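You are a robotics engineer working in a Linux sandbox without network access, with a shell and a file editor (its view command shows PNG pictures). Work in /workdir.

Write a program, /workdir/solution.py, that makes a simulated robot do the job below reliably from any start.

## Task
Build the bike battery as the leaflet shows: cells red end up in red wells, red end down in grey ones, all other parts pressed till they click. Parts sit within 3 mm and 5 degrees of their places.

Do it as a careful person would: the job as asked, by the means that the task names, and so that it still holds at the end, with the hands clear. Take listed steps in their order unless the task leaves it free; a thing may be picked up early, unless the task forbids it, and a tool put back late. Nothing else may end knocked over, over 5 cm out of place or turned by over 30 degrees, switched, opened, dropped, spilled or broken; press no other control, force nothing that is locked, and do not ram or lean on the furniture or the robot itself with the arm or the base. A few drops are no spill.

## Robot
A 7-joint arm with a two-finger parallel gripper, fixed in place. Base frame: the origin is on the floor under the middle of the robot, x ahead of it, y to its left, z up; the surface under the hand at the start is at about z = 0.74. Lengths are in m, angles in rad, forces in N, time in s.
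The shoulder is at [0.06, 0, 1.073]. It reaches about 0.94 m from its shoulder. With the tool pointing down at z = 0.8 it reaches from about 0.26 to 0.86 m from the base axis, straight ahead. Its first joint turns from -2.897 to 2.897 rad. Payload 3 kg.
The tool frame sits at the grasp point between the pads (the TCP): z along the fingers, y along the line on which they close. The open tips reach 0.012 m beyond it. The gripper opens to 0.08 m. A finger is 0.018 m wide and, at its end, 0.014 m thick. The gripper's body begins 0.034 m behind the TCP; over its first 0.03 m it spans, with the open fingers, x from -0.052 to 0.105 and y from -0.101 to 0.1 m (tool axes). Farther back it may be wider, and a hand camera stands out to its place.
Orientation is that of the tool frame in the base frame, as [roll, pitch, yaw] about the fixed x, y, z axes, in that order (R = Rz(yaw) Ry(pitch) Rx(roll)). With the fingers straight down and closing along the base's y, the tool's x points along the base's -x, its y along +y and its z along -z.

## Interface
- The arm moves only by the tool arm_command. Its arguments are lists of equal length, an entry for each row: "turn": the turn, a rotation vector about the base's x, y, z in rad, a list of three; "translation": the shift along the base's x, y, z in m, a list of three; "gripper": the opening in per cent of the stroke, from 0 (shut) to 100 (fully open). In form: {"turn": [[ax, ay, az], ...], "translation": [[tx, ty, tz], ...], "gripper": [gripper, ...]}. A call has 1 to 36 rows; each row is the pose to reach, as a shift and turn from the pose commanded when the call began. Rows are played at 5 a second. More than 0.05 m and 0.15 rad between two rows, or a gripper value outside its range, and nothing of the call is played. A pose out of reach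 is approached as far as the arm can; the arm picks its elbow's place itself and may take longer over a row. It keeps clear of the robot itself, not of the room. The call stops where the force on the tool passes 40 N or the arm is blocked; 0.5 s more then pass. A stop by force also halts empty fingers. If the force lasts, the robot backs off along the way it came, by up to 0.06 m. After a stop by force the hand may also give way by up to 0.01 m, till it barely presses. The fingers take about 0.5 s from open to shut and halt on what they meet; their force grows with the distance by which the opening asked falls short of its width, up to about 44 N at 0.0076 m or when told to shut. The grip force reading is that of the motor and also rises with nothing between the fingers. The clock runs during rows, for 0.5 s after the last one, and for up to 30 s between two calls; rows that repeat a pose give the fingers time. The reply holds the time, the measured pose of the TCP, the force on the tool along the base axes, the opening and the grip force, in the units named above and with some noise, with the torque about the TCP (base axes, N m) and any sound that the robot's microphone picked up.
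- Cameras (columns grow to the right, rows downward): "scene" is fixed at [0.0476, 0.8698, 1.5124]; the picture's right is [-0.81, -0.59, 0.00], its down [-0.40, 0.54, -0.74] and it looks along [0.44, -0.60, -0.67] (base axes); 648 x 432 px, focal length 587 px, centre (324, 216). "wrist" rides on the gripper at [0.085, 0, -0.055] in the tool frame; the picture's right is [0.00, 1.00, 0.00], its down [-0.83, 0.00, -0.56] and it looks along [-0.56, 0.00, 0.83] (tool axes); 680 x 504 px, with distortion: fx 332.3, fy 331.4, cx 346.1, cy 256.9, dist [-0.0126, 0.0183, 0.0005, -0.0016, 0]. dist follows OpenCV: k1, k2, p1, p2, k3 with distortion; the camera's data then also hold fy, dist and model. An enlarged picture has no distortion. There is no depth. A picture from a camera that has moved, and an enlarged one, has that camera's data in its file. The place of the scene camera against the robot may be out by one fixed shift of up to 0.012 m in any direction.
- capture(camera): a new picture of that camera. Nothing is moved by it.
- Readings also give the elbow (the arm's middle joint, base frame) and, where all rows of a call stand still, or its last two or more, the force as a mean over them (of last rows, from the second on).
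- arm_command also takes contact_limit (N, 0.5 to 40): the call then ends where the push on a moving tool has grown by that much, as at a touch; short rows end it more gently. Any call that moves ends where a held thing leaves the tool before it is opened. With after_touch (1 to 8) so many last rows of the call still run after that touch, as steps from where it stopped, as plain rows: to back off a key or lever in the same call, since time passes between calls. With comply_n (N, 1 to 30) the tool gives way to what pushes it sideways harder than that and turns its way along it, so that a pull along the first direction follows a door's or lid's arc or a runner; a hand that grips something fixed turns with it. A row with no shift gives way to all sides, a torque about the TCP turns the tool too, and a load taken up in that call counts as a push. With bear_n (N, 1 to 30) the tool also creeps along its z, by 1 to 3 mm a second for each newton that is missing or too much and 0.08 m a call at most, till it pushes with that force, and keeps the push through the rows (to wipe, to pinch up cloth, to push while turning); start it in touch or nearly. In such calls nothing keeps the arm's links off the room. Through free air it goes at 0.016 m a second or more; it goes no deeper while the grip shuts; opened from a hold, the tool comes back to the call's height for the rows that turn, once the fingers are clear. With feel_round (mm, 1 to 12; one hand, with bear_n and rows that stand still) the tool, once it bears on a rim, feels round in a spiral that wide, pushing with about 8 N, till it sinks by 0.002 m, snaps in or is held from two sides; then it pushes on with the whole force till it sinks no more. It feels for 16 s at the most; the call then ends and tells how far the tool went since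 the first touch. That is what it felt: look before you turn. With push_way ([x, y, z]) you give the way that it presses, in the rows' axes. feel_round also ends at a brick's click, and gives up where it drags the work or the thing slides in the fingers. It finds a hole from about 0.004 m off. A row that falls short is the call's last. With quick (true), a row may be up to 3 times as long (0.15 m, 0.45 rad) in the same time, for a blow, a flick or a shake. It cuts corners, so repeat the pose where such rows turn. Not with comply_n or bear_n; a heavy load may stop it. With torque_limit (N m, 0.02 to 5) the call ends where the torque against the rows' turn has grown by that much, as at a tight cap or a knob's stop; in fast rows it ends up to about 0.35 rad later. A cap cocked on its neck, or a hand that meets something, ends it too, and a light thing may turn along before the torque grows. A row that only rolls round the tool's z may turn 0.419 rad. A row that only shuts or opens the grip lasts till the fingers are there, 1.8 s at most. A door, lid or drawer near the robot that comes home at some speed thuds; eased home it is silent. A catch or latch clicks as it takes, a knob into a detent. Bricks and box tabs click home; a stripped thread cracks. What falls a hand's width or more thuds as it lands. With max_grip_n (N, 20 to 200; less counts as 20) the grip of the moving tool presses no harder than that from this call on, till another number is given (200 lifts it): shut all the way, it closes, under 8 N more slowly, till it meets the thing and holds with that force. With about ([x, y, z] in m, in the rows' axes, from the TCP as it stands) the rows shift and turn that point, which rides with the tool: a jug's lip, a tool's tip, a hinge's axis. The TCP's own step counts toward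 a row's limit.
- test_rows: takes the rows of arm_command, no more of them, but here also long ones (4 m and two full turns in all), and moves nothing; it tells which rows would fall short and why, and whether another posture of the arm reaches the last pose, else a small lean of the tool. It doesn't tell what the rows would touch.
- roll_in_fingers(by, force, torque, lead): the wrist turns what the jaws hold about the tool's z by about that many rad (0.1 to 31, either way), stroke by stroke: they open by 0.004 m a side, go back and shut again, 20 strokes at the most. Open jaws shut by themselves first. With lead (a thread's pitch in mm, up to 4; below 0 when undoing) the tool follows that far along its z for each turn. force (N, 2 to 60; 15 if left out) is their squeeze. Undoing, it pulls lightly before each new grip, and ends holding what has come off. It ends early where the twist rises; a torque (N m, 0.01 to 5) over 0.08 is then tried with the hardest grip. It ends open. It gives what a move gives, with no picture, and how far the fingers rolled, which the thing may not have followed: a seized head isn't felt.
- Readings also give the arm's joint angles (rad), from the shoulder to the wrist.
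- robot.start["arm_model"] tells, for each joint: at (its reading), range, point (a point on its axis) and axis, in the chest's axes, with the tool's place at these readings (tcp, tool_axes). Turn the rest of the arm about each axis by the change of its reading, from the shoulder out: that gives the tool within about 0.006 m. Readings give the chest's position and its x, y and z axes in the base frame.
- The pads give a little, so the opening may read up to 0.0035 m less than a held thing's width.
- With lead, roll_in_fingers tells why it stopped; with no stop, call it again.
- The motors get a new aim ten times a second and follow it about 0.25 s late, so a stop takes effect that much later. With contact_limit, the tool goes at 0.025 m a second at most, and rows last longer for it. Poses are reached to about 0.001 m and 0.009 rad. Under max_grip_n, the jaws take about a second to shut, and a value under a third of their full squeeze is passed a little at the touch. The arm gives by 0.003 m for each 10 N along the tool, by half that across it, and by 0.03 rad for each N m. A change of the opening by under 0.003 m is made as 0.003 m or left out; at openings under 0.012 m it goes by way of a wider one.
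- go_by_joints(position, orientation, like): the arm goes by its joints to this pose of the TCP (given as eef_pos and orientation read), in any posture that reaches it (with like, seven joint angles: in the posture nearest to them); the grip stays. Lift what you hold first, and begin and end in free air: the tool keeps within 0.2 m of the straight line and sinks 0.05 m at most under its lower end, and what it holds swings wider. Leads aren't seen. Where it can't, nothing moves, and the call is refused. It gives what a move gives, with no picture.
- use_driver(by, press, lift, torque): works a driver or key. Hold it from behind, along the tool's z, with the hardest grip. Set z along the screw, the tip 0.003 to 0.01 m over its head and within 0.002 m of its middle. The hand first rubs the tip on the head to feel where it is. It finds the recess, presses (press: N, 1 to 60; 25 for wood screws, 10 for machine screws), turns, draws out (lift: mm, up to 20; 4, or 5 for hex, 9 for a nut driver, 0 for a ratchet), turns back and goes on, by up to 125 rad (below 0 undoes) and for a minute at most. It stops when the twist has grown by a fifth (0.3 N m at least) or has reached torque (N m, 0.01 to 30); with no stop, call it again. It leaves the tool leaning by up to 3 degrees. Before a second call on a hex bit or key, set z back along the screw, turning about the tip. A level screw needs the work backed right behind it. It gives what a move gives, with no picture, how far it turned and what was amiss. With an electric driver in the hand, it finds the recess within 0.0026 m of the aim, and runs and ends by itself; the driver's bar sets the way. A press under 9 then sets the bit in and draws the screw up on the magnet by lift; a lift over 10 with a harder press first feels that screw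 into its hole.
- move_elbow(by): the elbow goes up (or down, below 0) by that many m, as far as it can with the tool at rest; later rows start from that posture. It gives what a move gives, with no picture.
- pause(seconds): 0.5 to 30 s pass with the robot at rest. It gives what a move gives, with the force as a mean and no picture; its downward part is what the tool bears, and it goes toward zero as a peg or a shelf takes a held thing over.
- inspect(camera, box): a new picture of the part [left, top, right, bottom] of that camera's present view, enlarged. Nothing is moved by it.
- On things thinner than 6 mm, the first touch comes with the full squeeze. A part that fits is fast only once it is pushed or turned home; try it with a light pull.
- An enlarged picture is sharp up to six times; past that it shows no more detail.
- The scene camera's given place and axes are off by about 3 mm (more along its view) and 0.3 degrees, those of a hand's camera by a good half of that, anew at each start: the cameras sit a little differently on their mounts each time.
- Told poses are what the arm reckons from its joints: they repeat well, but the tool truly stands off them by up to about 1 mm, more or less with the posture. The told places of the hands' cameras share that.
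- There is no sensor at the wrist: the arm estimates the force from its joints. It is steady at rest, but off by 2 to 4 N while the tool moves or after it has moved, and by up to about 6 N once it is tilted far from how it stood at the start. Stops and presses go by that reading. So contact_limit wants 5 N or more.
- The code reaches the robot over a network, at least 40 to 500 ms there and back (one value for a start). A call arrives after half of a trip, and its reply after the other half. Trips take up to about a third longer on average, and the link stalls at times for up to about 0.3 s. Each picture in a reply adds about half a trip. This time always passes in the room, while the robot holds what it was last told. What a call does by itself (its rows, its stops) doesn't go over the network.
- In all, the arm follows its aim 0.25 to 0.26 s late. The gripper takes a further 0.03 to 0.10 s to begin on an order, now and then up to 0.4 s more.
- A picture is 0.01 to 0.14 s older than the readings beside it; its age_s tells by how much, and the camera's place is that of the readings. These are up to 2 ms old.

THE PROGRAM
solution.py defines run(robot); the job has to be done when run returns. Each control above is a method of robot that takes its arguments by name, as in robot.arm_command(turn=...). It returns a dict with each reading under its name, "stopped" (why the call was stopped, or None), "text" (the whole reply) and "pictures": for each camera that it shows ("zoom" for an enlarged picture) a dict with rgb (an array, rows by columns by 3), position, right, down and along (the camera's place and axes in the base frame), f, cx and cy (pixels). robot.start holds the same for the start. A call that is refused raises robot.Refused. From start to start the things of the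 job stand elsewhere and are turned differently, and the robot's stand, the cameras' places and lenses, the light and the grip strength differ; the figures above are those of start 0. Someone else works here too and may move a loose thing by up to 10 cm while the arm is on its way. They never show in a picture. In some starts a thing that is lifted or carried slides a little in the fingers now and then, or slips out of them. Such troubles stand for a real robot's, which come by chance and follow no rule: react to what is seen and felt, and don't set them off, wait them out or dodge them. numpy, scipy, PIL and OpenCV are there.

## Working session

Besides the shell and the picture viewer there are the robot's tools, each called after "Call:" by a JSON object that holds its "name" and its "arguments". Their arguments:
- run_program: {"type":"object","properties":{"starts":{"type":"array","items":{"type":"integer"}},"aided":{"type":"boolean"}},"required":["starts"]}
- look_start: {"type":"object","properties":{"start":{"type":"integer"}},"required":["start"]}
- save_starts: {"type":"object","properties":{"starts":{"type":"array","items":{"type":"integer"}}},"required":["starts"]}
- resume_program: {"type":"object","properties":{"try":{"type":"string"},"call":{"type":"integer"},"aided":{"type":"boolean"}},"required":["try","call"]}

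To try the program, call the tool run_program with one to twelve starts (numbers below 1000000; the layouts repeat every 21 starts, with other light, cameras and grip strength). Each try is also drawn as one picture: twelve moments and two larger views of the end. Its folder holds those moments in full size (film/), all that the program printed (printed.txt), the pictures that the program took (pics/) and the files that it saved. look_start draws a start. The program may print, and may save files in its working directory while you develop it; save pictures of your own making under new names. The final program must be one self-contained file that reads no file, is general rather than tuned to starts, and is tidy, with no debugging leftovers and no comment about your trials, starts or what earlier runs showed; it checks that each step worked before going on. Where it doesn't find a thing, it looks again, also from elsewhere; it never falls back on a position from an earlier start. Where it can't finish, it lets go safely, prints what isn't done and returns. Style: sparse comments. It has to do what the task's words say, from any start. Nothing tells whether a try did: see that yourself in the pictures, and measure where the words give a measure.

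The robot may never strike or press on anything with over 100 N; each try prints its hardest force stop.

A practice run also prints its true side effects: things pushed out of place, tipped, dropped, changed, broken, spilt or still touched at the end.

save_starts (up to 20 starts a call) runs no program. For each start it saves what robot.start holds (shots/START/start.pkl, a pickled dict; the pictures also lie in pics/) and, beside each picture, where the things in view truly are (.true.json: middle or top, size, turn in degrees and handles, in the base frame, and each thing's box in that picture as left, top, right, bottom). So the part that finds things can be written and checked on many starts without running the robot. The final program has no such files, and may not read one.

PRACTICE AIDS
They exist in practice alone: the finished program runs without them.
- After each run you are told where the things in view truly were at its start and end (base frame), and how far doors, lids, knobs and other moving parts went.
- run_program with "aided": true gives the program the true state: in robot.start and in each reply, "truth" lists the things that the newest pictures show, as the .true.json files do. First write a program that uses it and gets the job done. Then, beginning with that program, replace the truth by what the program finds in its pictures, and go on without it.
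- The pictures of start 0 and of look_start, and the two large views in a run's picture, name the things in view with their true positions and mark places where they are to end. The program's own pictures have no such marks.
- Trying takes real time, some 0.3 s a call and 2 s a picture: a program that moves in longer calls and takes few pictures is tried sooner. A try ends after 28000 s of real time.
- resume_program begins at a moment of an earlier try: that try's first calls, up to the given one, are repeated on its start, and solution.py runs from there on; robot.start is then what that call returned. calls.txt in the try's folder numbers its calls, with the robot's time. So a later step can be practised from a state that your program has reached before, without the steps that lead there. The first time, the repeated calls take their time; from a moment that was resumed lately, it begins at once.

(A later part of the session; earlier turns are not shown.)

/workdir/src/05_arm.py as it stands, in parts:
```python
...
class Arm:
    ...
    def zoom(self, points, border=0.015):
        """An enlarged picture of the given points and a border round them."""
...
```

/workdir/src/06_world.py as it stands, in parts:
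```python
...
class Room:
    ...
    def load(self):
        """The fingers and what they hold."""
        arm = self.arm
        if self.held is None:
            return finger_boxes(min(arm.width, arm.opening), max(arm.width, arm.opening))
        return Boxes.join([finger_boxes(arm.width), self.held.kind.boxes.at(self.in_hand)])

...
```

View /workdir/runs/037_start57/film.png

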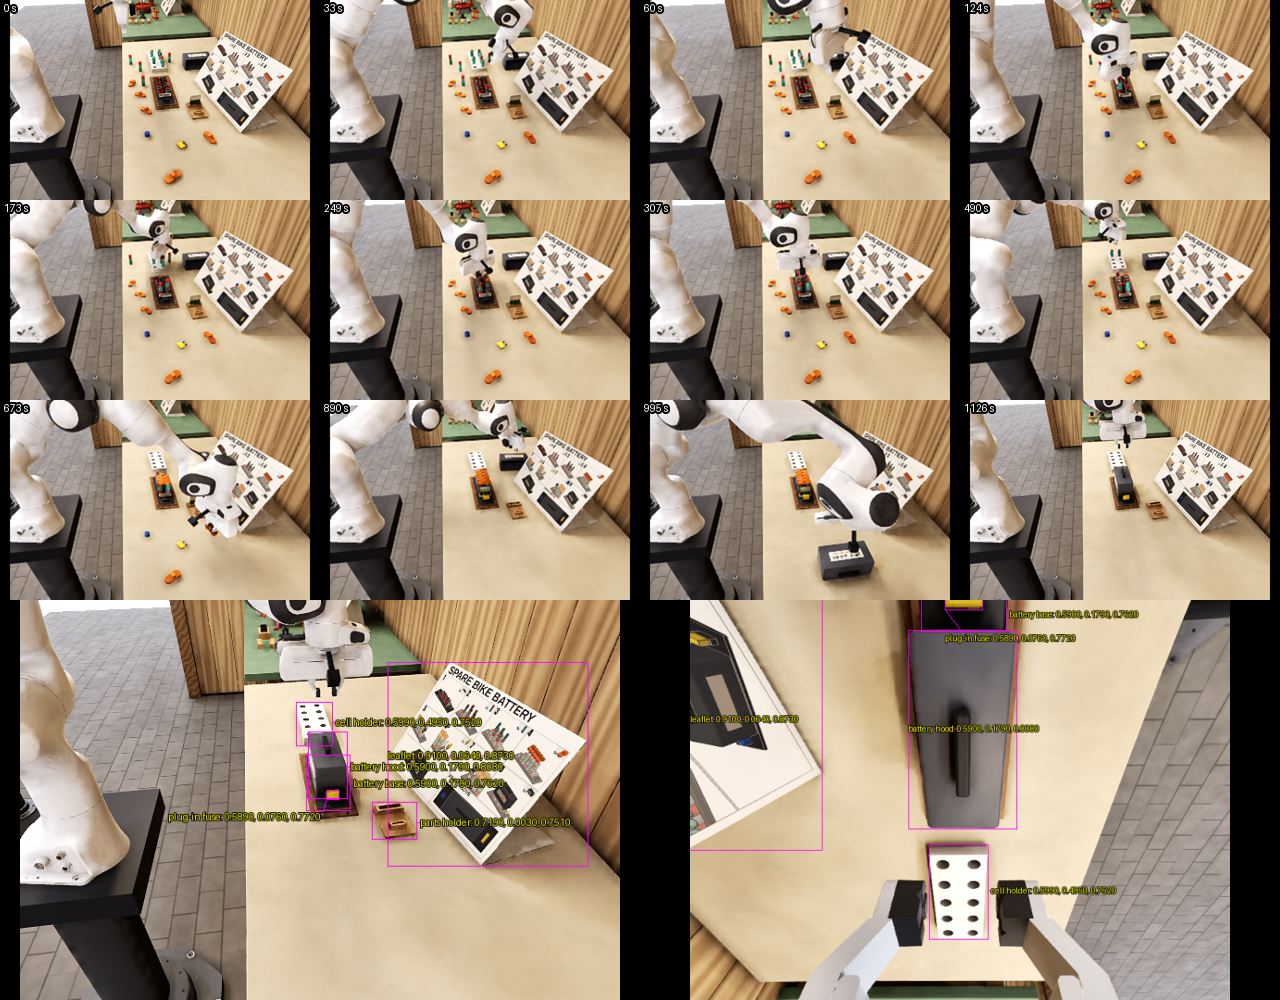

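```bash
cd /workdir && cat src/04_things.py; ls shots | head -30; ls v
```

```text
# ---------------------------------------------------------------- the things (sizes in mm)

class Kind:
    """A sort of thing: its shape, and the (pitch, roll) in degrees at which it can lie or lean, the stable ones first."""

    def __init__(self, name, solids, boxes, rests=((0, 0),), round_=False, stable=1, sign=None):
        self.name, self.solids, self.boxes, self.round = name, solids, boxes, round_
        self.points = np.vstack([s.points for s in solids])
        self.middle = (self.points.min(0) + self.points.max(0)) / 2
        self.radius = np.linalg.norm(self.points - self.middle, axis=1).max()
        self.grain = max(3 * MM, self.radius / 18)
        self.rests = [self.resting(turn(X * pitch * DEG) @ turn(Y * roll * DEG)) for pitch, roll in rests]
        self.stable = self.rests[:stable]
        self.marks = {}
        chance = np.random.default_rng(0)
        for solid in solids:
            if solid.colour not in (None, "any"):
                points = solid.middle + 0.85 * (chance.uniform(solid.points.min(0), solid.points.max(0), (200, 3)) - solid.middle)
                points = points[solid.depth(points) > 0][:30]
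                self.marks[solid.colour] = np.vstack([self.marks.get(solid.colour, points[:0]), points])
        self.colour = next(iter(self.marks))
        self.sign = sign or self.colour

    def showing(self, colour, eye):
        """Which of a colour's marks an eye, given in the thing's axes, sees on that colour."""
        entries = np.array([solid.cuts(eye, self.marks[colour], 0) for solid in self.solids])
        return np.array([solid.colour == colour for solid in self.solids])[entries.argmin(0)]

    def resting(self, R, height=0.0):
        """The pose, turned by R, in which it lies at that height with its middle over the origin."""
        return shift(*-apply(R, self.middle)[:2], height - apply(R, self.points)[:, 2].min()) @ R


def cover_shell():
    points = block((71.9, 166.7, 100), (0, 0, 39.9), rounded=5.5).points
    points[:, 2] = np.maximum(points[:, 2], 0)
    return Solid(points, "dark")


# The case's axes: x across, y towards the charging socket, z up from the table.
BENCH = (-0.207, -0.687, 0), (0.52, 0.66, 0.11)
WELLS = [((2 * row - 1) * 19, (column - 2) * 26, (row + column) % 2 == 0) for column in range(5) for row in (1, 0)]
CASE = Kind("case",
            [drum([(24.06, 21), (24.06, 38)], [(x, y)], "red" if red else None) for x, y, red in WELLS]
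            + [block((57, 17.5, 16), (0, -79, 20))],
            Boxes.spanning((-56, 56, -156.5, 132.5, 0, 6), (-35, 35, -155, 131, 0, 10), (-47, 47, -143, 119, 0, 12),
                           (-39, 39, -134, 110, 0, 14), (-33, 33, -92, 68, 0, 19), (-31, 31, -64, 64, 0, 38),
                           (-29, 29, -88, -70, 0, 28), (-17, 17, -121, -109, 0, 28), (-7, 7, 84, 98, 0, 24)))
RIMS = [Solid(s.points) for s in CASE.solids] + [drum([(22.85, 37.95), (22.85, 38)], [(x, y)], "rim") for x, y, _ in WELLS]
LANDMARKS = RIMS[:10] + RIMS[11:] + [block((57.1, 17.1, 16.2), (0, -78.95, 20.1), "white"),
                                     block((111.6, 288.8, 6), (0, -12, 3), "any"),
                                     block((93.8, 261.8, 12), (0, -12, 6)), block((34, 12, 16), (0, -115, 20))]
CELL = Kind("cell",
            [drum([(15.8, -32.4), (18.1, -31.3), (18.1, 18.2)], colour="teal"),
             drum([(18.3, 18.2), (18.3, 30.7), (15.8, 31.9)], colour="red"),
             drum([(14.3, -32.5), (14.3, -32.2)], colour="any"), drum([(7.9, 31.7), (7.9, 32.5)], colour="any")],
            Boxes.spanning((-9, 9, -5.5, 5.5, -32.5, 32.5), (-5.5, 5.5, -9, 9, -32.5, 32.5)),
            [(0, a) for a in (0, 90, 180, 27, 52, 70, 110, 128, 153)], True, 3)
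BRIDGE = Kind("bridge",
              [drum([(24.4, 0), (24.4, 6.2)], [(0, y)], "orange") for y in (-19, 19)]
              + [drum([(24.4, 6.2), (24.4, 9.9), (23.6, 10.3)], [(0, -19), (0, 19)], "orange"),
                 block((17.6, 11.9, 14), (0, 0, 16.05), "orange", 1.2)],
              Boxes.spanning((-12, 12, -26, 26, 0, 10), (-8, 8, -31, 31, 0, 10), (-9, 9, -6, 6, 10, 23.1)),
              [(0, 0), (0, 104), (180, 0), (152, 0), (0, 85), (0, 135), (0, 35), (25, 0), (55, 0), (30, 100)], stable=3)
BOARD = Kind("control board",
             [block((1.5, 50, 42), (0, 0, 34.9), "board"), block((10, 50, 14), (0, 0, 7), "board")]
             + [block((4.25, 47.9, 18.9), (x, 0, 45.4), "steel", 0.4) for x in (-2.87, 2.87)],
             Boxes.spanning((-5, 5, -25, 25, 0, 56)),
             [(0, 0), (0, 90), (90, 0), (0, 180), (0, 65), (0, 115), (0, 30), (0, 150), (30, 90), (60, 90)], stable=2, sign="green")
BOARD_BAND = Kind("green band", [block((1.5, 50, 22), (0, 0, 25), "green")], Boxes.spanning((-1, 1, -25, 25, 14, 36)),
                  list(itertools.product((0, 22, -22, 45, -45), (90, 68, 45))))
FUSE = Kind("fuse",
            [block((9, 29.2, 21), (0, 0, 10.5), "yellow", 1.2)] + [block((1, 8, 12.5), (0, y, -6.25), "metal") for y in (-8, 8)],
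            Boxes.spanning((-4.5, 4.5, -14.6, 14.6, 0, 21), (-0.5, 0.5, -12, 12, -12.5, 0)),
            [(0, 90), (90, 0), (0, 180), (0, 0), (0, 55), (0, 125), (35, 90)])
CAP = Kind("socket cap", [drum([(19.9, 0), (19.9, 16.3), (17.5, 17.6)], colour="blue")],
           Boxes.spanning((-10, 10, -6, 6, 0, 17.6), (-6, 6, -10, 10, 0, 17.6)),
           [(0, 0), (0, 90), (0, 45)], True, 2)
COVER = Kind("cover",
             [cover_shell(), block((11.5, 70, 20), (0, 0, 96), "dark", 2)]
             + [block((0.4, 109.9, 34), (x, 0, 47.4), "label") for x in (-36.1, 36.1)],
             Boxes.spanning((-36, 36, -83.5, 83.5, 0, 90), (-6, 6, -35, 35, 90, 106)),
             [(0, 0), (0, 90), (0, 22), (0, 45), (0, 68), (0, 112), (0, 150), (18, 0), (40, 0), (90, 0), (15, 90), (35, 90)], stable=2)
COVER_WALLS = Boxes.spanning((-36, -33, -83, 83, 0, 90), (33, 36, -83, 83, 0, 90), (-36, 36, -83, 83, 87, 90))
TRAY = Kind("tray", [block((84, 232, 24), (0, 0, 12), "white")], Boxes.spanning((-42, 42, -116, 116, 0, 24), margin=0.5))
STAND = Kind("board stand",
             [block((107, 70, 8), (0, 0, 4), "wood")]
             + [block(size, (x + s * dx, s * dy, 15)) for x in (-31.5, 31.5) for s in (-1, 1)
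                for size, dx, dy in (((6, 64, 14), 9, 0), ((24, 6, 14), 0, 29))],
             Boxes.spanning((-53.5, 53.5, -35, 35, 0, 8), (19.5, 43.5, -32, 32, 8, 22), (-43.5, -19.5, -32, 32, 8, 22)))
LEAFLET = Kind("leaflet", [block((2, 420, 306), (1, 0, 153), "paper")],
               Boxes.join([Boxes.spanning((0, 150, -210, 210, -60, 45), margin=0.5),
                           Boxes.spanning((0, 150, -210, 210, 50, 306), margin=6)]),
               [(0, 27.3)])
FURNITURE = (LEAFLET, TRAY, STAND)
SOCKETS = {(CELL, TRAY): 4, (CELL, CASE): 13.5, (BOARD, STAND): 8, (FUSE, STAND): 8}


class Place:
    """Where a part belongs, with the heights over that where it hovers, enters its seat and is surely inside."""

    def __init__(self, name, kind, T, lift, entry, play):
        self.name, self.kind, self.T = name, kind, T
        self.lift, self.entry, self.play = lift * MM, entry * MM, play * MM
        self.thing = None

    def fill(self, thing):
        thing.T, thing.placed, self.thing = self.T, True, thing


def places(case):
    """All places, in the leaflet's order."""
    def at(x, y, z, R=turn(Z * np.pi / 2)):
        return case @ shift(np.array([x, y, z]) * MM) @ R

    return [*(Place("a cell, red end up", CELL, at(x, y, 46), 70, 26, 12) for x, y, red in WELLS if red),
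            *(Place("a cell, red end down", CELL, at(x, y, 46, turn(X * np.pi)), 70, 26, 12) for x, y, red in WELLS if not red),
            *(Place("a bridge", BRIDGE, at(0, y, 73.2), 25, 6, 3.3) for x, y, _ in WELLS if x > 0),
            Place("the control board", BOARD, at(0, -79, 14), 30, 14, 7),
            Place("the fuse", FUSE, at(0, -115, 28), 25, 12.5, 7.5),
            Place("the socket cap", CAP, at(0, 91, 13), 25, 11, 4.5),
            Place("the cover", COVER, at(0, -12, 13.6, np.eye(4)), 92, 80, 5.5)]


def facing(thing, place):
    """1 for a thing that stands the way up that a place wants, -1 if it is upside down, 0 if it lies."""
    return round(thing.T[2, 2] * place.T[2, 2])


class Thing:
    def __init__(self, kind, T):
        self.kind, self.T = kind, T
        self.placed = False
        self.level = False

    def boxes(self):
        return self.kind.boxes.at(self.T)

    def middle(self):
        return apply(self.T, self.kind.middle)


0
1
10
11
12
13
14
15
16
17
18
19
2
3
4
5
6
7
8
9
a.png
b.png
c.png
o1.txt
o2.txt
s00.png
s01.png
s02.png
s03.png
s04.png
s05.png
s06.png
s07.png
s08.png
s09.png
s10.png
s11.png
s12.png
s13.png
s14.png
s15.png
s16.png
s17.png
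s18.png
s19.png
sc0.png
sc12.png
sc18.png
sc6.png
wr0.png
wr12.png
wr18.png
wr6.png
```

```bash
cd /workdir && cat src/08_plan.py
```

```text
# ---------------------------------------------------------------- planning grips

class Grip:
    """The tool's pose in a thing's axes. `fits` tells whether the thing can be put in its place with it."""

    def __init__(self, T, width, cost=0.0, fits=True, least=None):
        self.T, self.width, self.cost, self.fits = T, width, cost, fits
        self.least = (least or width) - 3.7 * MM


def grips_at(point, back, close, lean, width, cost, fits=True, aside=0.0):
    """Both ways round of a grip whose hand leans from `back` about the closing line; the point is in mm."""
    side = np.cross(close, back) * np.sign(lean)
    z = -(back * np.cos(lean * DEG) + side * abs(np.sin(lean * DEG)))
    return [Grip(frame(s * close, z, (point + aside * side) * MM), width * MM, cost, fits) for s in (1, -1)]


def tip_reach(lean):
    """How far, in mm, the fingertips reach beyond the TCP in a direction that far from their own."""
    s, c = abs(np.sin(lean * DEG)), abs(np.cos(lean * DEG))
    return max(7.5 * s + 12 * c, 9.5 * (s + c))


def rough_grips(point, closings, distances=(1, 6, 9.5, 12), cost=2):
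    """Grips from all round, good for laying a thing down elsewhere."""
    return [g for close, width in closings for angle in np.arange(0, 360, 22.5) * DEG for away in distances
            for back in [apply(turn(close * angle), np.roll(close, 1))]
            for g in grips_at(point + away * back, back, close, 0, width, cost + away / 20, False)]


def clears(kind, grip):
    """Whether the open hand comes to a grip without meeting the thing itself."""
    way = [grip.T @ shift(0, 0, -k) for k in np.arange(0, 0.04, 0.004)]
    fingers = finger_boxes(grip.width + 0.006, grip.width + 0.016).at(way)
    return min(PALM.at(grip.T).gaps(kind.boxes).min(), fingers.gaps(COVER_WALLS if kind is COVER else kind.boxes).min()) > 0


def make_grips():
    leans = np.arange(-90, 91, 15)
    slight = leans[np.abs(leans) <= 45]
    cell = [g for end in (Z, -Z) for lean in (0, 10, 20, 30, 38, 45, 60, 75, 90)
            for depth, aside in ((7, 0), (14, 0), (12, 6.5), (22, 6.5), (32, 6.5)) if lean >= 45 or not aside
            for g in grips_at(end * (32.5 - depth), end, Y, lean, 18, lean / 60 + aside / 20 + abs(depth - 12) / 50, True, aside)]
    cell += [g for lean in (-30, -15, 0, 15, 30) for g in grips_at(X * 6.5, X, Z, lean, 65, 2, False)]
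    bridge = [g for lean in leans[np.abs(leans) <= 60] for close, width, cost in ((Y, 12, 0), (X, 18, 0.6))
              for g in grips_at(Z * (11.4 + tip_reach(lean)), Z, close, lean, width, cost + abs(lean) / 30, True,
                                5 * abs(np.sin(lean * DEG)))]
    bridge += rough_grips(Z * 5, ((X, 24.4), (Y, 62.4))) + rough_grips(Z * 11.5, ((Z, 23.1),))
    bridge += [g for lean in (68, 78, 90) for s in (1, -1) for close, width in ((Y, 12), (X, 18)) for aside in (6, 9, 11.5)
               for g in grips_at(Z * (11.4 + tip_reach(lean)), Z, close, s * lean, width, 2 + aside / 20, False, aside)]
    board = [g for lean in slight for height in (48, 54) for g in grips_at(Z * height, Z, Y, lean, 50, abs(lean) / 30 + height / 30)]
    board += [g for lean in (45, 60, 75) for s in (1, -1) for g in grips_at(Z * 45, Z, Y, s * lean, 50, 4, True, 10.4)]
    board += [g for lean in slight for g in grips_at(Z * 48, Z, X, lean, 10, 3 + abs(lean) / 30)]
    board += rough_grips(Z * 28, ((Y, 50), (Z, 56))) + rough_grips(Z * 46, ((X, 10),), (1, 12)) + rough_grips(Z * 7, ((X, 10),), (1, 12))
    fuse = [g for lean in leans for g in grips_at(Z * 15, Z, Y, lean, 29.2, abs(lean) / 90)]
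    fuse += [g for lean in (45, 50, 55, 60, 67, 75, 90) for s in (1, -1) for height in (16, 20.5)
             for g in grips_at(Z * height, Z, Y, s * lean, 29.2, lean / 90 + height / 10 - 1, True, 10.8)]
    fuse += rough_grips(Z * 10.5, ((X, 9), (Y, 29.2))) + rough_grips(Z * 4.25, ((Z, 33.5),), cost=5)
    cap = [g for lean in np.r_[0:30:7.5, 30:61:15] for extra in (4, 6.5)
           for g in grips_at(Z * (extra + tip_reach(lean)), Z, Y, lean, 19.9, lean / 40 + extra / 10, True, 4 * np.sin(lean * DEG))]
    cap += rough_grips(Z * 8.8, ((Y, 19.9), (Z, 17.6)))
    cover = [g for lean in (-15, 0, 15) for g in grips_at(Z * (91.3 + tip_reach(lean)), Z, X, lean, 11.5, abs(lean) / 15)]
    cover += [g for lean in leans for aside in (0, 4, 7)
              for g in grips_at(Z * (91.3 + tip_reach(lean)), Z, Y, lean, 70, 1 + aside / 10, False, aside)]
    cover += [g for end in (-1, 1) for lean in (-55, -45, -30, 30, 45, 55) for aside in (-8, 0, 8)
              for g in grips_at(np.array([0, end * 82, 4]), -Z, Y, lean, 3, 2, False, aside)]
    found = {CELL: cell, BRIDGE: bridge, BOARD: board, FUSE: fuse, CAP: cap, COVER: cover}
    return {kind: [g for g in grips if clears(kind, g)] for kind, grips in found.items()}


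GRIPS = make_grips()
DRAGS = [g for along in (-45, 0, 45) for angle in np.arange(0, 360, 30) * DEG for lean in (0, 20, 40)
         for close in [np.array([0, np.cos(angle), np.sin(angle)])] for up in (X, -X)
         for g in grips_at(up * (37 + tip_reach(lean)) + Y * along + Z * 45, up, close, lean, 34, lean / 40 + abs(along) / 30, False)]
PRESSES = {kind: [g for lean, aside in ((0, 0), (15, -4), (-15, -4), (30, -0.5), (-30, -0.5))
                  for g in grips_at(Z * (kind.points[:, 2].max() / MM + tip_reach(lean)), Z, Y, lean, 0, abs(lean) / 15, True, aside)]
           for kind in GRIPS}
ASKEW = {BRIDGE: (12, 24), FUSE: (12,)}
SIDES = ((0.008, 0.0), (0.005, 0.1), (0.003, 0.4), (0.0017, 1.0))
BACK = 0.045
HOP = 3


def twins(kind, T):
    """The poses in which a thing looks the same as in T."""
    if kind.round:
        if abs(T[2, 2]) < 0.97:
            T = frame(np.cross(Z, T[:3, 2]), T[:3, 2], T[:3, 3])
        return np.array([T @ turn(Z * a * DEG) for a in range(0, 360, 15)])
    return np.array([T, T @ turn(Z * np.pi)])


def costs(holds):
    return np.array([h.cost for h in holds])


def tightness(gaps, ample):
    return np.where(gaps > 0, ramp(gaps, ample, 0) ** 2, np.inf)


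class Hold:
    """A grip on a thing at a pose, with the arm's posture and the opening that there is room for."""

    def __init__(self, cost, grip=None, T=None, q=None, opening=None):
        self.cost, self.grip, self.T, self.q, self.opening = cost, grip, T, q, opening
        self.home = False
        self.fall = np.eye(4)

    @property
    def tool(self):
        return self.T @ self.grip.T


class Planner:
    def __init__(self, room):
        self.room, self.kin = room, room.kin
        self.failed = []
        self.reserved = []

    def holds(self, poses, grips, but=(), lift=0.05, sides=SIDES):
        """For each grip the best hold on a thing that is at one of the poses."""
        room, best = self.room, [Hold(np.inf)] * len(grips)
        obstacles = room.obstacles(but)
        obstacles = obstacles.some(obstacles.distance(poses[:, :3, 3]).min(0) < 0.45)
        tools = (poses[:, None] @ np.array([g.T for g in grips])).reshape(-1, 4, 4)
        width = np.tile([g.width for g in grips], len(poses))
        cost = np.where(tools[:, 2, 2] < 0.05, 0.6 * (1 + tools[:, 2, 2]), np.inf)
        opening = np.zeros(len(tools))
        cost[np.isfinite(cost)] += tightness(room.gaps(PALM, tools[np.isfinite(cost)], obstacles), 0.012)
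        for w in np.unique(width):
            left = np.flatnonzero(np.isfinite(cost) & (width == w))
            left = left[room.gaps(finger_boxes(w), tools[left], Boxes.spanning()) > 0]
            extra = np.full(len(tools), np.inf)
            for side, price in sides:
                wide = min(w + 2 * side, STROKE)
                left = left[extra[left] > price]
                gaps = [room.gaps(finger_boxes(w, wide), tools[left] @ shift(0, 0, -k), obstacles, False) for k in (0, 0.02)]
                offer = price + tightness(np.min(gaps, 0), 0.003)
                better = offer < extra[left]
                extra[left[better]], opening[left[better]] = offer[better], wide
            cost[width == w] += extra[width == w]
        left = np.flatnonzero(np.isfinite(cost))
        q = np.full((len(tools), 7), np.nan)
        q[left] = self.kin.solve_all(tools[left])
        left = left[np.isfinite(q[left, 0])]
        cost[left] += self.kin.strain(q[left]) + tightness(room.arm_gaps(q[left], obstacles, None), 0.02)
        left = left[np.isfinite(cost[left])]
        for moved in (tools[left] @ shift(0, 0, -BACK), shift(0, 0, lift / 2) @ tools[left], shift(0, 0, lift) @ tools[left]):
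            cost[left] += np.where(room.gaps(PALM, moved, obstacles) > 0, 0, np.inf)
        for k in sorted(left, key=lambda k: cost[k]):
            number = k % len(grips)
            if cost[k] < best[number].cost:
                total = cost[k] + self.access(tools[k], q[k], lift)
                if total < best[number].cost:
                    best[number] = Hold(total, grips[number], poses[k // len(grips)], q[k], opening[k])
        return best

    def access(self, tool, q, lift):
        """The cost of coming to a pose from behind and from above; it grows where that has failed more than once."""
        ways = [[shift(0, 0, up) @ T for up in (0, 0.04, 0.08)] for T in (tool @ shift(0, 0, -BACK), shift(0, 0, lift) @ tool)]
        failures = sum(far < 0.015 and turned < 20 * DEG for far, turned in (apart(tool, T) for T in self.failed))
        return max((np.inf, 3, 1, 0)[self.kin.follows(q, way)] for way in ways) + 3 * max(failures - 1, 0) ** 2

    def picks(self, thing, but=()):
        """Holds on a thing where it is. A small thing may be taken askew: the fingers turn it as they close."""
        kind, grips = thing.kind, GRIPS[thing.kind]
        best = self.holds(twins(kind, thing.T), grips, [thing, *but])
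        for angle in ASKEW.get(kind, ()) if thing.level else ():
            turned = [shift(thing.middle()) @ turn(Z * a * DEG) @ shift(-thing.middle()) @ thing.T for a in (angle, -angle)]
            others = self.holds(np.vstack([twins(kind, T) for T in turned]), grips, [thing, *but], sides=SIDES[:1])
            for hold in (h for h in others if h.grip):
                hold.cost += 1 + angle / 12 if hold.grip.width < 0.04 else np.inf
            best = [min(pair, key=lambda h: h.cost) for pair in zip(best, others)]
        return best

    def homes(self, thing, place, grips, but=()):
        holds = self.holds(twins(thing.kind, place.T), grips, [thing, *but], place.lift)
        for hold in holds:
            hold.home = True
        return [h if g.fits else Hold(np.inf) for h, g in zip(holds, grips)]

    def spots(self, thing, rest):
        """Poses on free parts of the table: two in easy reach and one nearby. The flat fuse may also lie on the empty tray."""
        room, kind = self.room, thing.kind
        poses = np.array([shift(p) for p in room.surface]) @ rest
        taken = Boxes.join([room.obstacles([thing])] + self.reserved)
        free = kind.boxes.at(poses).gaps(taken, 0.11).reshape(len(poses), -1).min(1)
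        inside = room.inland(room.surface[:, None] + apply(rest, kind.points[::7]) * (1, 1, 0)).min(1)
        reach = np.linalg.norm((room.surface - self.kin.shoulder)[:, :2], axis=1)
        merit = free + 1.6 * np.minimum(inside, 0.05) + 0.4 * np.minimum(inside, 0.18) - 0.6 * np.maximum(np.abs(reach - 0.55) - 0.09, 0)
        merit[(free < 0.012) | (inside < 0.015)] = -np.inf
        found = []
        for pull, room_round in ((0.25, 0.06), (0.03, 0.15), (0.03, 0)):
            if np.isfinite(merit.max()):
                best = (merit - pull * np.linalg.norm(room.surface - thing.middle(), axis=1)).argmax()
                found.append(poses[best])
                merit[np.linalg.norm(room.surface - room.surface[best], axis=1) < room_round] = -np.inf
        if kind is FUSE:
            found += [shift(apply(t.T, np.array([0, y, 0.024]))) @ rest for t in room.things if t.kind is TRAY for y in (-0.07, 0.07)]
        return found

    def rests(self, thing):
        """Poses in which the thing can be laid down."""
        kind = thing.kind
        return [T for rest in kind.stable for yaw in range(0, 360 if abs(rest[2, 2]) < 0.99 else 30 if kind.round else 180, 30)
                for T in self.spots(thing, turn(Z * yaw * DEG) @ rest)]

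    def risk(self, thing, T):
        """The cost of carrying a thing to a pose: the way's length, the nearness of the table's edge and, if it is parked, of the case."""
        room, points = self.room, apply(T, thing.kind.points)
        way = np.linalg.norm(apply(T, thing.kind.middle) - thing.middle())
        crowding = ramp(room.things[0].boxes().distance(points).min(), 0.1, 0.02) if self.reserved else 0
        return 2 * way + 2 * ramp(room.inland(points).min(), 0.18, 0.02) + 2 * crowding

    def tipped(self, thing, T, grips):
        """Holds that let go of a thing while it stands on an edge, from where it drops into the pose T."""
        kind, points = thing.kind, apply(T, thing.kind.points)
        low = points[points[:, 2] < points[:, 2].min() + MM]
        axes = [unit(axis * (1, 1, 0)) for axis in T[:3, :3].T if abs(axis[2]) < 0.5]
        if kind.round:
            axes = [heading(a * DEG) for a in range(0, 180, 30)] if abs(T[2, 2]) > 0.99 else axes[:1]
        found = [[Hold(np.inf)] * len(grips)]
        for axis in axes + [-a for a in axes]:
            edge = low[(low @ np.cross(axis, Z)).argmax()]
            arm = edge - apply(T, kind.middle)
            angle = min(np.arctan2(arm @ np.cross(axis, Z), -arm[2]) - 12 * DEG, 32 * DEG)
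            if angle > 15 * DEG:
                tip = shift(edge) @ turn(axis * angle) @ shift(-edge)
                tip = shift(0, 0, edge[2] - apply(tip, points)[:, 2].min()) @ tip
                found.append(self.holds(twins(kind, tip @ T), grips, [thing]))
                for hold in found[-1]:
                    hold.cost, hold.fall = hold.cost + 2, inv(tip)
        return [min(holds, key=lambda h: h.cost) for holds in zip(*found)]

    def move(self, thing, place, held=None, park=False):
        """The next move towards a place: its cost, a hold on the thing where it is and one where it goes."""
        grips = GRIPS[thing.kind] + ([held] if held else [])
        price = np.array([g.cost for g in grips])
        here = [Hold(0 if g is held else np.inf) for g in grips] if held else self.picks(thing)
        best = np.inf, None, None
        if not np.isfinite(costs(here).min()):
            return best
        there = self.homes(thing, place, grips)
        home = costs(there) + price
        if not park:
            k = (costs(here) + home).argmin()
            best = costs(here)[k] + home[k], here[k], there[k]
        rests = self.rests(thing) if best[0] > 2 * HOP and (park or np.isfinite(home.min())) else []
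        if not rests:
            return best
        holds = [self.holds(twins(thing.kind, T), grips, [thing]) for T in rests]
        up = np.array([costs(h) for h in holds])
        for tip in (False, True):
            useful = np.flatnonzero(np.isfinite(np.vstack([costs(here), up])).any(0))
            for row, T in zip(holds, rests if tip else ()):
                for k, hold in zip(useful, self.tipped(thing, T, [grips[k] for k in useful])):
                    row[k] = min(row[k], hold, key=lambda h: h.cost)
            down = np.array([costs(h) + self.risk(thing, T) for h, T in zip(holds, rests)])
            left = np.minimum((up + home).min(1), 20 if park else np.inf)
            for _ in range(3):
                left = np.minimum(left, (up + price + (down + left[:, None]).min(0)).min(1) + HOP)
            total = costs(here) + price + down + left[:, None] + HOP
            r, k = np.unravel_index(total.argmin(), total.shape)
            if total[r, k] < best[0]:
                best = total[r, k], here[k], holds[r][k]
            if np.isfinite(best[0]) or thing.kind in (CELL, COVER):
                break
        return best

    def aside(self, thing, grip):
        """A hold that sets a held thing down anywhere: on one of its faces if that can be done, else as it is held; or None."""
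        holds = [self.holds(twins(thing.kind, T), [grip], [thing])[0] for T in self.rests(thing)]
        if not np.isfinite(costs(holds).min(initial=np.inf)):
            R = pose((self.room.arm.T @ inv(grip.T))[:3, :3])
            fingers = finger_boxes(grip.width).at(R @ grip.T).lowest().min() - apply(R, thing.kind.points)[:, 2].min()
            holds = [self.holds(T[None], [grip], [thing])[0] for yaw in range(0, 360, 45)
                     for T in self.spots(thing, thing.kind.resting(turn(Z * yaw * DEG) @ R, max(0, 0.002 - fingers)))]
        return min((h for h in holds if h.grip), key=lambda h: h.cost + self.risk(thing, h.T), default=None)

    def lying_in(self, place):
        """The loose things that lie in a place or in the way down to it."""
        shaft = place.kind.boxes.at([shift(0, 0, k * place.lift) @ place.T for k in (0, 0.5, 1)])
        return [t for t in self.room.things if t.kind in GRIPS and not t.placed and t.boxes().gaps(shaft).min() < 0.5 * MM]

    def blockers(self, thing, place):
        """The fewest loose things that must go before a thing can be put in its place. Reserves the room that this takes."""
        def easiest(gone):
            ends = self.picks(thing, gone), self.homes(thing, place, GRIPS[thing.kind], gone)
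            return [min(holds, key=lambda h: h.cost) for holds in ends]

        def possible(gone):
            return np.isfinite(costs(easiest(gone)).sum())

        def distance(other):
            return other.boxes().distance(np.array([thing.middle(), place.T[:3, 3]])).min()

        gone = sorted((t for t in self.room.things if t.kind in GRIPS and not t.placed and t is not thing and distance(t) < 0.3),
                      key=distance, reverse=True)
        if not possible(gone):
            return []
        for other in list(gone):
            if possible([t for t in gone if t is not other]):
                gone.remove(other)
        for hold in easiest(gone) if gone else ():
            forearm, wrist, tool = self.kin.frames(hold.q)[:, 0]
            hand = Boxes.join([PALM, finger_boxes(hold.grip.width, hold.opening)])
            way = [tool, tool @ shift(0, 0, -BACK), shift(0, 0, place.lift) @ tool]
            self.reserved += [FOREARM.at(forearm), WRIST.at(wrist), hand.at(way)]
        return gone

    def snatch(self, thing):
        """A hold from any free side on a thing in a tight spot, or None. The fingers may turn the thing as they close."""
        points, grips = apply(thing.T, thing.kind.points), []
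        narrowest = np.ptp(thing.kind.points, axis=0).min()
        for yaw, lean, tilt in itertools.product(range(0, 360, 15), (0, -20, 20, -40, 40), (0, -20, 20)):
            tool = shift(thing.middle()) @ frame(heading(yaw * DEG), -Z) @ turn(X * tilt * DEG) @ turn(Y * lean * DEG)
            across = apply(inv(tool), points)[:, 1]
            width = np.ceil(np.ptp(across) / 0.002) * 0.002
            square = np.abs(tool[:3, 1] @ thing.T[:3, 2]) if thing.kind.round else np.abs(tool[:3, 1] @ thing.T[:3, :3]).max()
            for aside, short in itertools.product((0, -5, 5), (0, 5, 9)) if width < 0.075 else ():
                cost = abs(lean) / 40 + abs(tilt) / 15 + abs(aside) / 5 + short / 10 + 12 * min(square, 1 - square)
                T = tool @ shift(aside * MM, (across.min() + across.max()) / 2, -short * MM)
                grips.append(Grip(inv(thing.T) @ T, width, cost, False, narrowest))
        return min((h for h in self.holds(thing.T[None], grips, [thing]) if h.grip), key=lambda h: h.cost + h.grip.cost, default=None)

    def drag(self, thing):
        """Holds at both ends of a short slide over the table that brings the lying cover to where it can be taken."""
        room, middle = self.room, thing.middle()
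        grips = [g for g in DRAGS if (thing.T @ g.T)[2, 2] < 0]
        here = self.holds(thing.T[None], grips, [thing], sides=SIDES[-1:])
        obstacles = room.obstacles([thing])
        least = min(thing.boxes().gaps(obstacles).min(), 0.006) - 0.001
        slides = [(far + 0.05 * abs(angle), shift(middle + far * heading(way)) @ turn(Z * angle) @ shift(-middle) @ thing.T)
                  for far in (0.02, 0.04, 0.07, 0.1, 0.14) for way in np.arange(0, 360, 30) * DEG
                  for angle in np.array([0, -20, 20, -40, 40]) * DEG]
        best = np.inf, None, None
        for length, T in sorted(slides, key=lambda s: s[0]):
            path = [between(thing.T, T, k) for k in np.linspace(0.2, 1, 5)]
            if 30 * length > best[0] or thing.kind.boxes.at(path).gaps(obstacles).min() < least:
                continue
            ease = np.sort(costs(self.holds(T[None], GRIPS[thing.kind], [thing])) + [g.cost for g in GRIPS[thing.kind]])[1]
            if 30 * length + ease < best[0] and room.inland(apply(T, thing.kind.points)).min() > 0.01:
                there = self.holds(T[None], grips, [thing], sides=SIDES[-1:])
                total = costs(here) + costs(there) + [g.cost for g in grips] + 30 * length + ease
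                if total.min() < best[0]:
                    best = total.min(), here[total.argmin()], there[total.argmin()]
        return best[1:]
```

```bash
cd /workdir && ls runs | head -12; ls runs/001*/pics | head -30; ls pics | head; python - <<'EOF'
import json,glob
for s in (0,5,12):
    for f in sorted(glob.glob(f'/workdir/shots/{s}/pics/*scene*.true.json')):
        d=json.load(open(f))
        L=d if isinstance(d,list) else d.get('things',d)
        for t in L:
            if 'hood' in json.dumps(t) or 'base' in json.dumps(t): print(s,t)
EOF
```

```text
002_start0
003_start0
004_start0
005_start0
006_start0
007_start1
008_start0
008_start1
008_start2
008_start3
008_start4
008_start5ls: cannot access 'runs/001*/pics': No such file or directory
```

```bash
cd /workdir && ls shots/0 shots/0/pics; python - <<'EOF'
import json,glob
for s in (0,5,12):
    for f in sorted(glob.glob(f'/workdir/shots/{s}/**/*.true.json',recursive=True))[:1]:
        d=json.load(open(f))
        L=d if isinstance(d,list) else d.get('things',d)
        for t in L:
            if 'hood' in json.dumps(t) or 'base' in json.dumps(t): print(s,t)
EOF
ls runs/002_start0/pics | head -40; ls runs/003_start0/pics | head -30
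```

```text
shots/0:
pics
start.pkl

shots/0/pics:
000_scene.json
000_scene.png
000_scene.true.json
000_wrist.json
000_wrist.png
000_wrist.true.json
000_scene.json
000_scene.png
000_wrist.json
000_wrist.png
001_zoom.json
001_zoom.png
002_zoom.json
002_zoom.png
003_zoom.json
003_zoom.png
004_zoom.json
004_zoom.png
005_zoom.json
005_zoom.png
008_wrist.json
008_wrist.png
009_zoom.json
009_zoom.png
011_wrist.json
011_wrist.png
012_zoom.json
012_zoom.png
000_scene.json
000_scene.png
000_wrist.json
000_wrist.png
002_wrist.json
002_wrist.png
003_zoom.json
003_zoom.png
004_zoom.json
004_zoom.png
005_zoom.json
005_zoom.png
008_wrist.json
008_wrist.png
009_zoom.json
009_zoom.png
010_zoom.json
010_zoom.png
011_zoom.json
011_zoom.png
014_wrist.json
014_wrist.png
015_zoom.json
015_zoom.png
016_zoom.json
016_zoom.png
017_zoom.json
017_zoom.png
019_wrist.json
019_wrist.png
```

```bash
cd /workdir && python - <<'EOF'
import cv2,numpy as np,glob
fs=sorted(glob.glob('runs/002_start0/pics/*zoom.png'))
ims=[cv2.resize(cv2.imread(f),(400,280)) for f in fs][:6]
cv2.imwrite('v/a.png',np.vstack([np.hstack(ims[:3]),np.hstack(ims[3:6])]))
EOF
head -c 900 shots/0/pics/000_scene.true.json
```

```text
{"time_s": 0.0, "things": [{"name": "battery cell", "centre": [0.434, 0.574, 0.772], "size": [0.018, 0.018, 0.065], "yaw": -21.0, "tilt": 0, "foot_top_z": [0.74, 0.805], "box": [219, 358, 236, 394]}, {"name": "battery cell", "centre": [0.591, 0.678, 0.772], "size": [0.018, 0.018, 0.065], "yaw": 74.0, "tilt": 0, "foot_top_z": [0.74, 0.805], "box": [85, 352, 110, 388]}, {"name": "battery cell", "centre": [0.516, 0.519, 0.776], "size": [0.018, 0.018, 0.065], "yaw": -13.0, "tilt": 180, "foot_top_z": [0.744, 0.809], "box": [205, 304, 221, 333]}, {"name": "battery cell", "centre": [0.564, 0.521, 0.776], "size":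 [0.018, 0.018, 0.065], "yaw": 24.0, "tilt": 180, "foot_top_z": [0.744, 0.809], "box": [181, 291, 198, 318]}, {"name": "battery cell", "centre": [0.374, 0.441, 0.772], "size": [0.018, 0.018, 0.065], "yaw": 147.0, "tilt": 0, "foot_top_z": [0.74, 0.805], "box": [311, 318, 323, 353]}, {"nam
```

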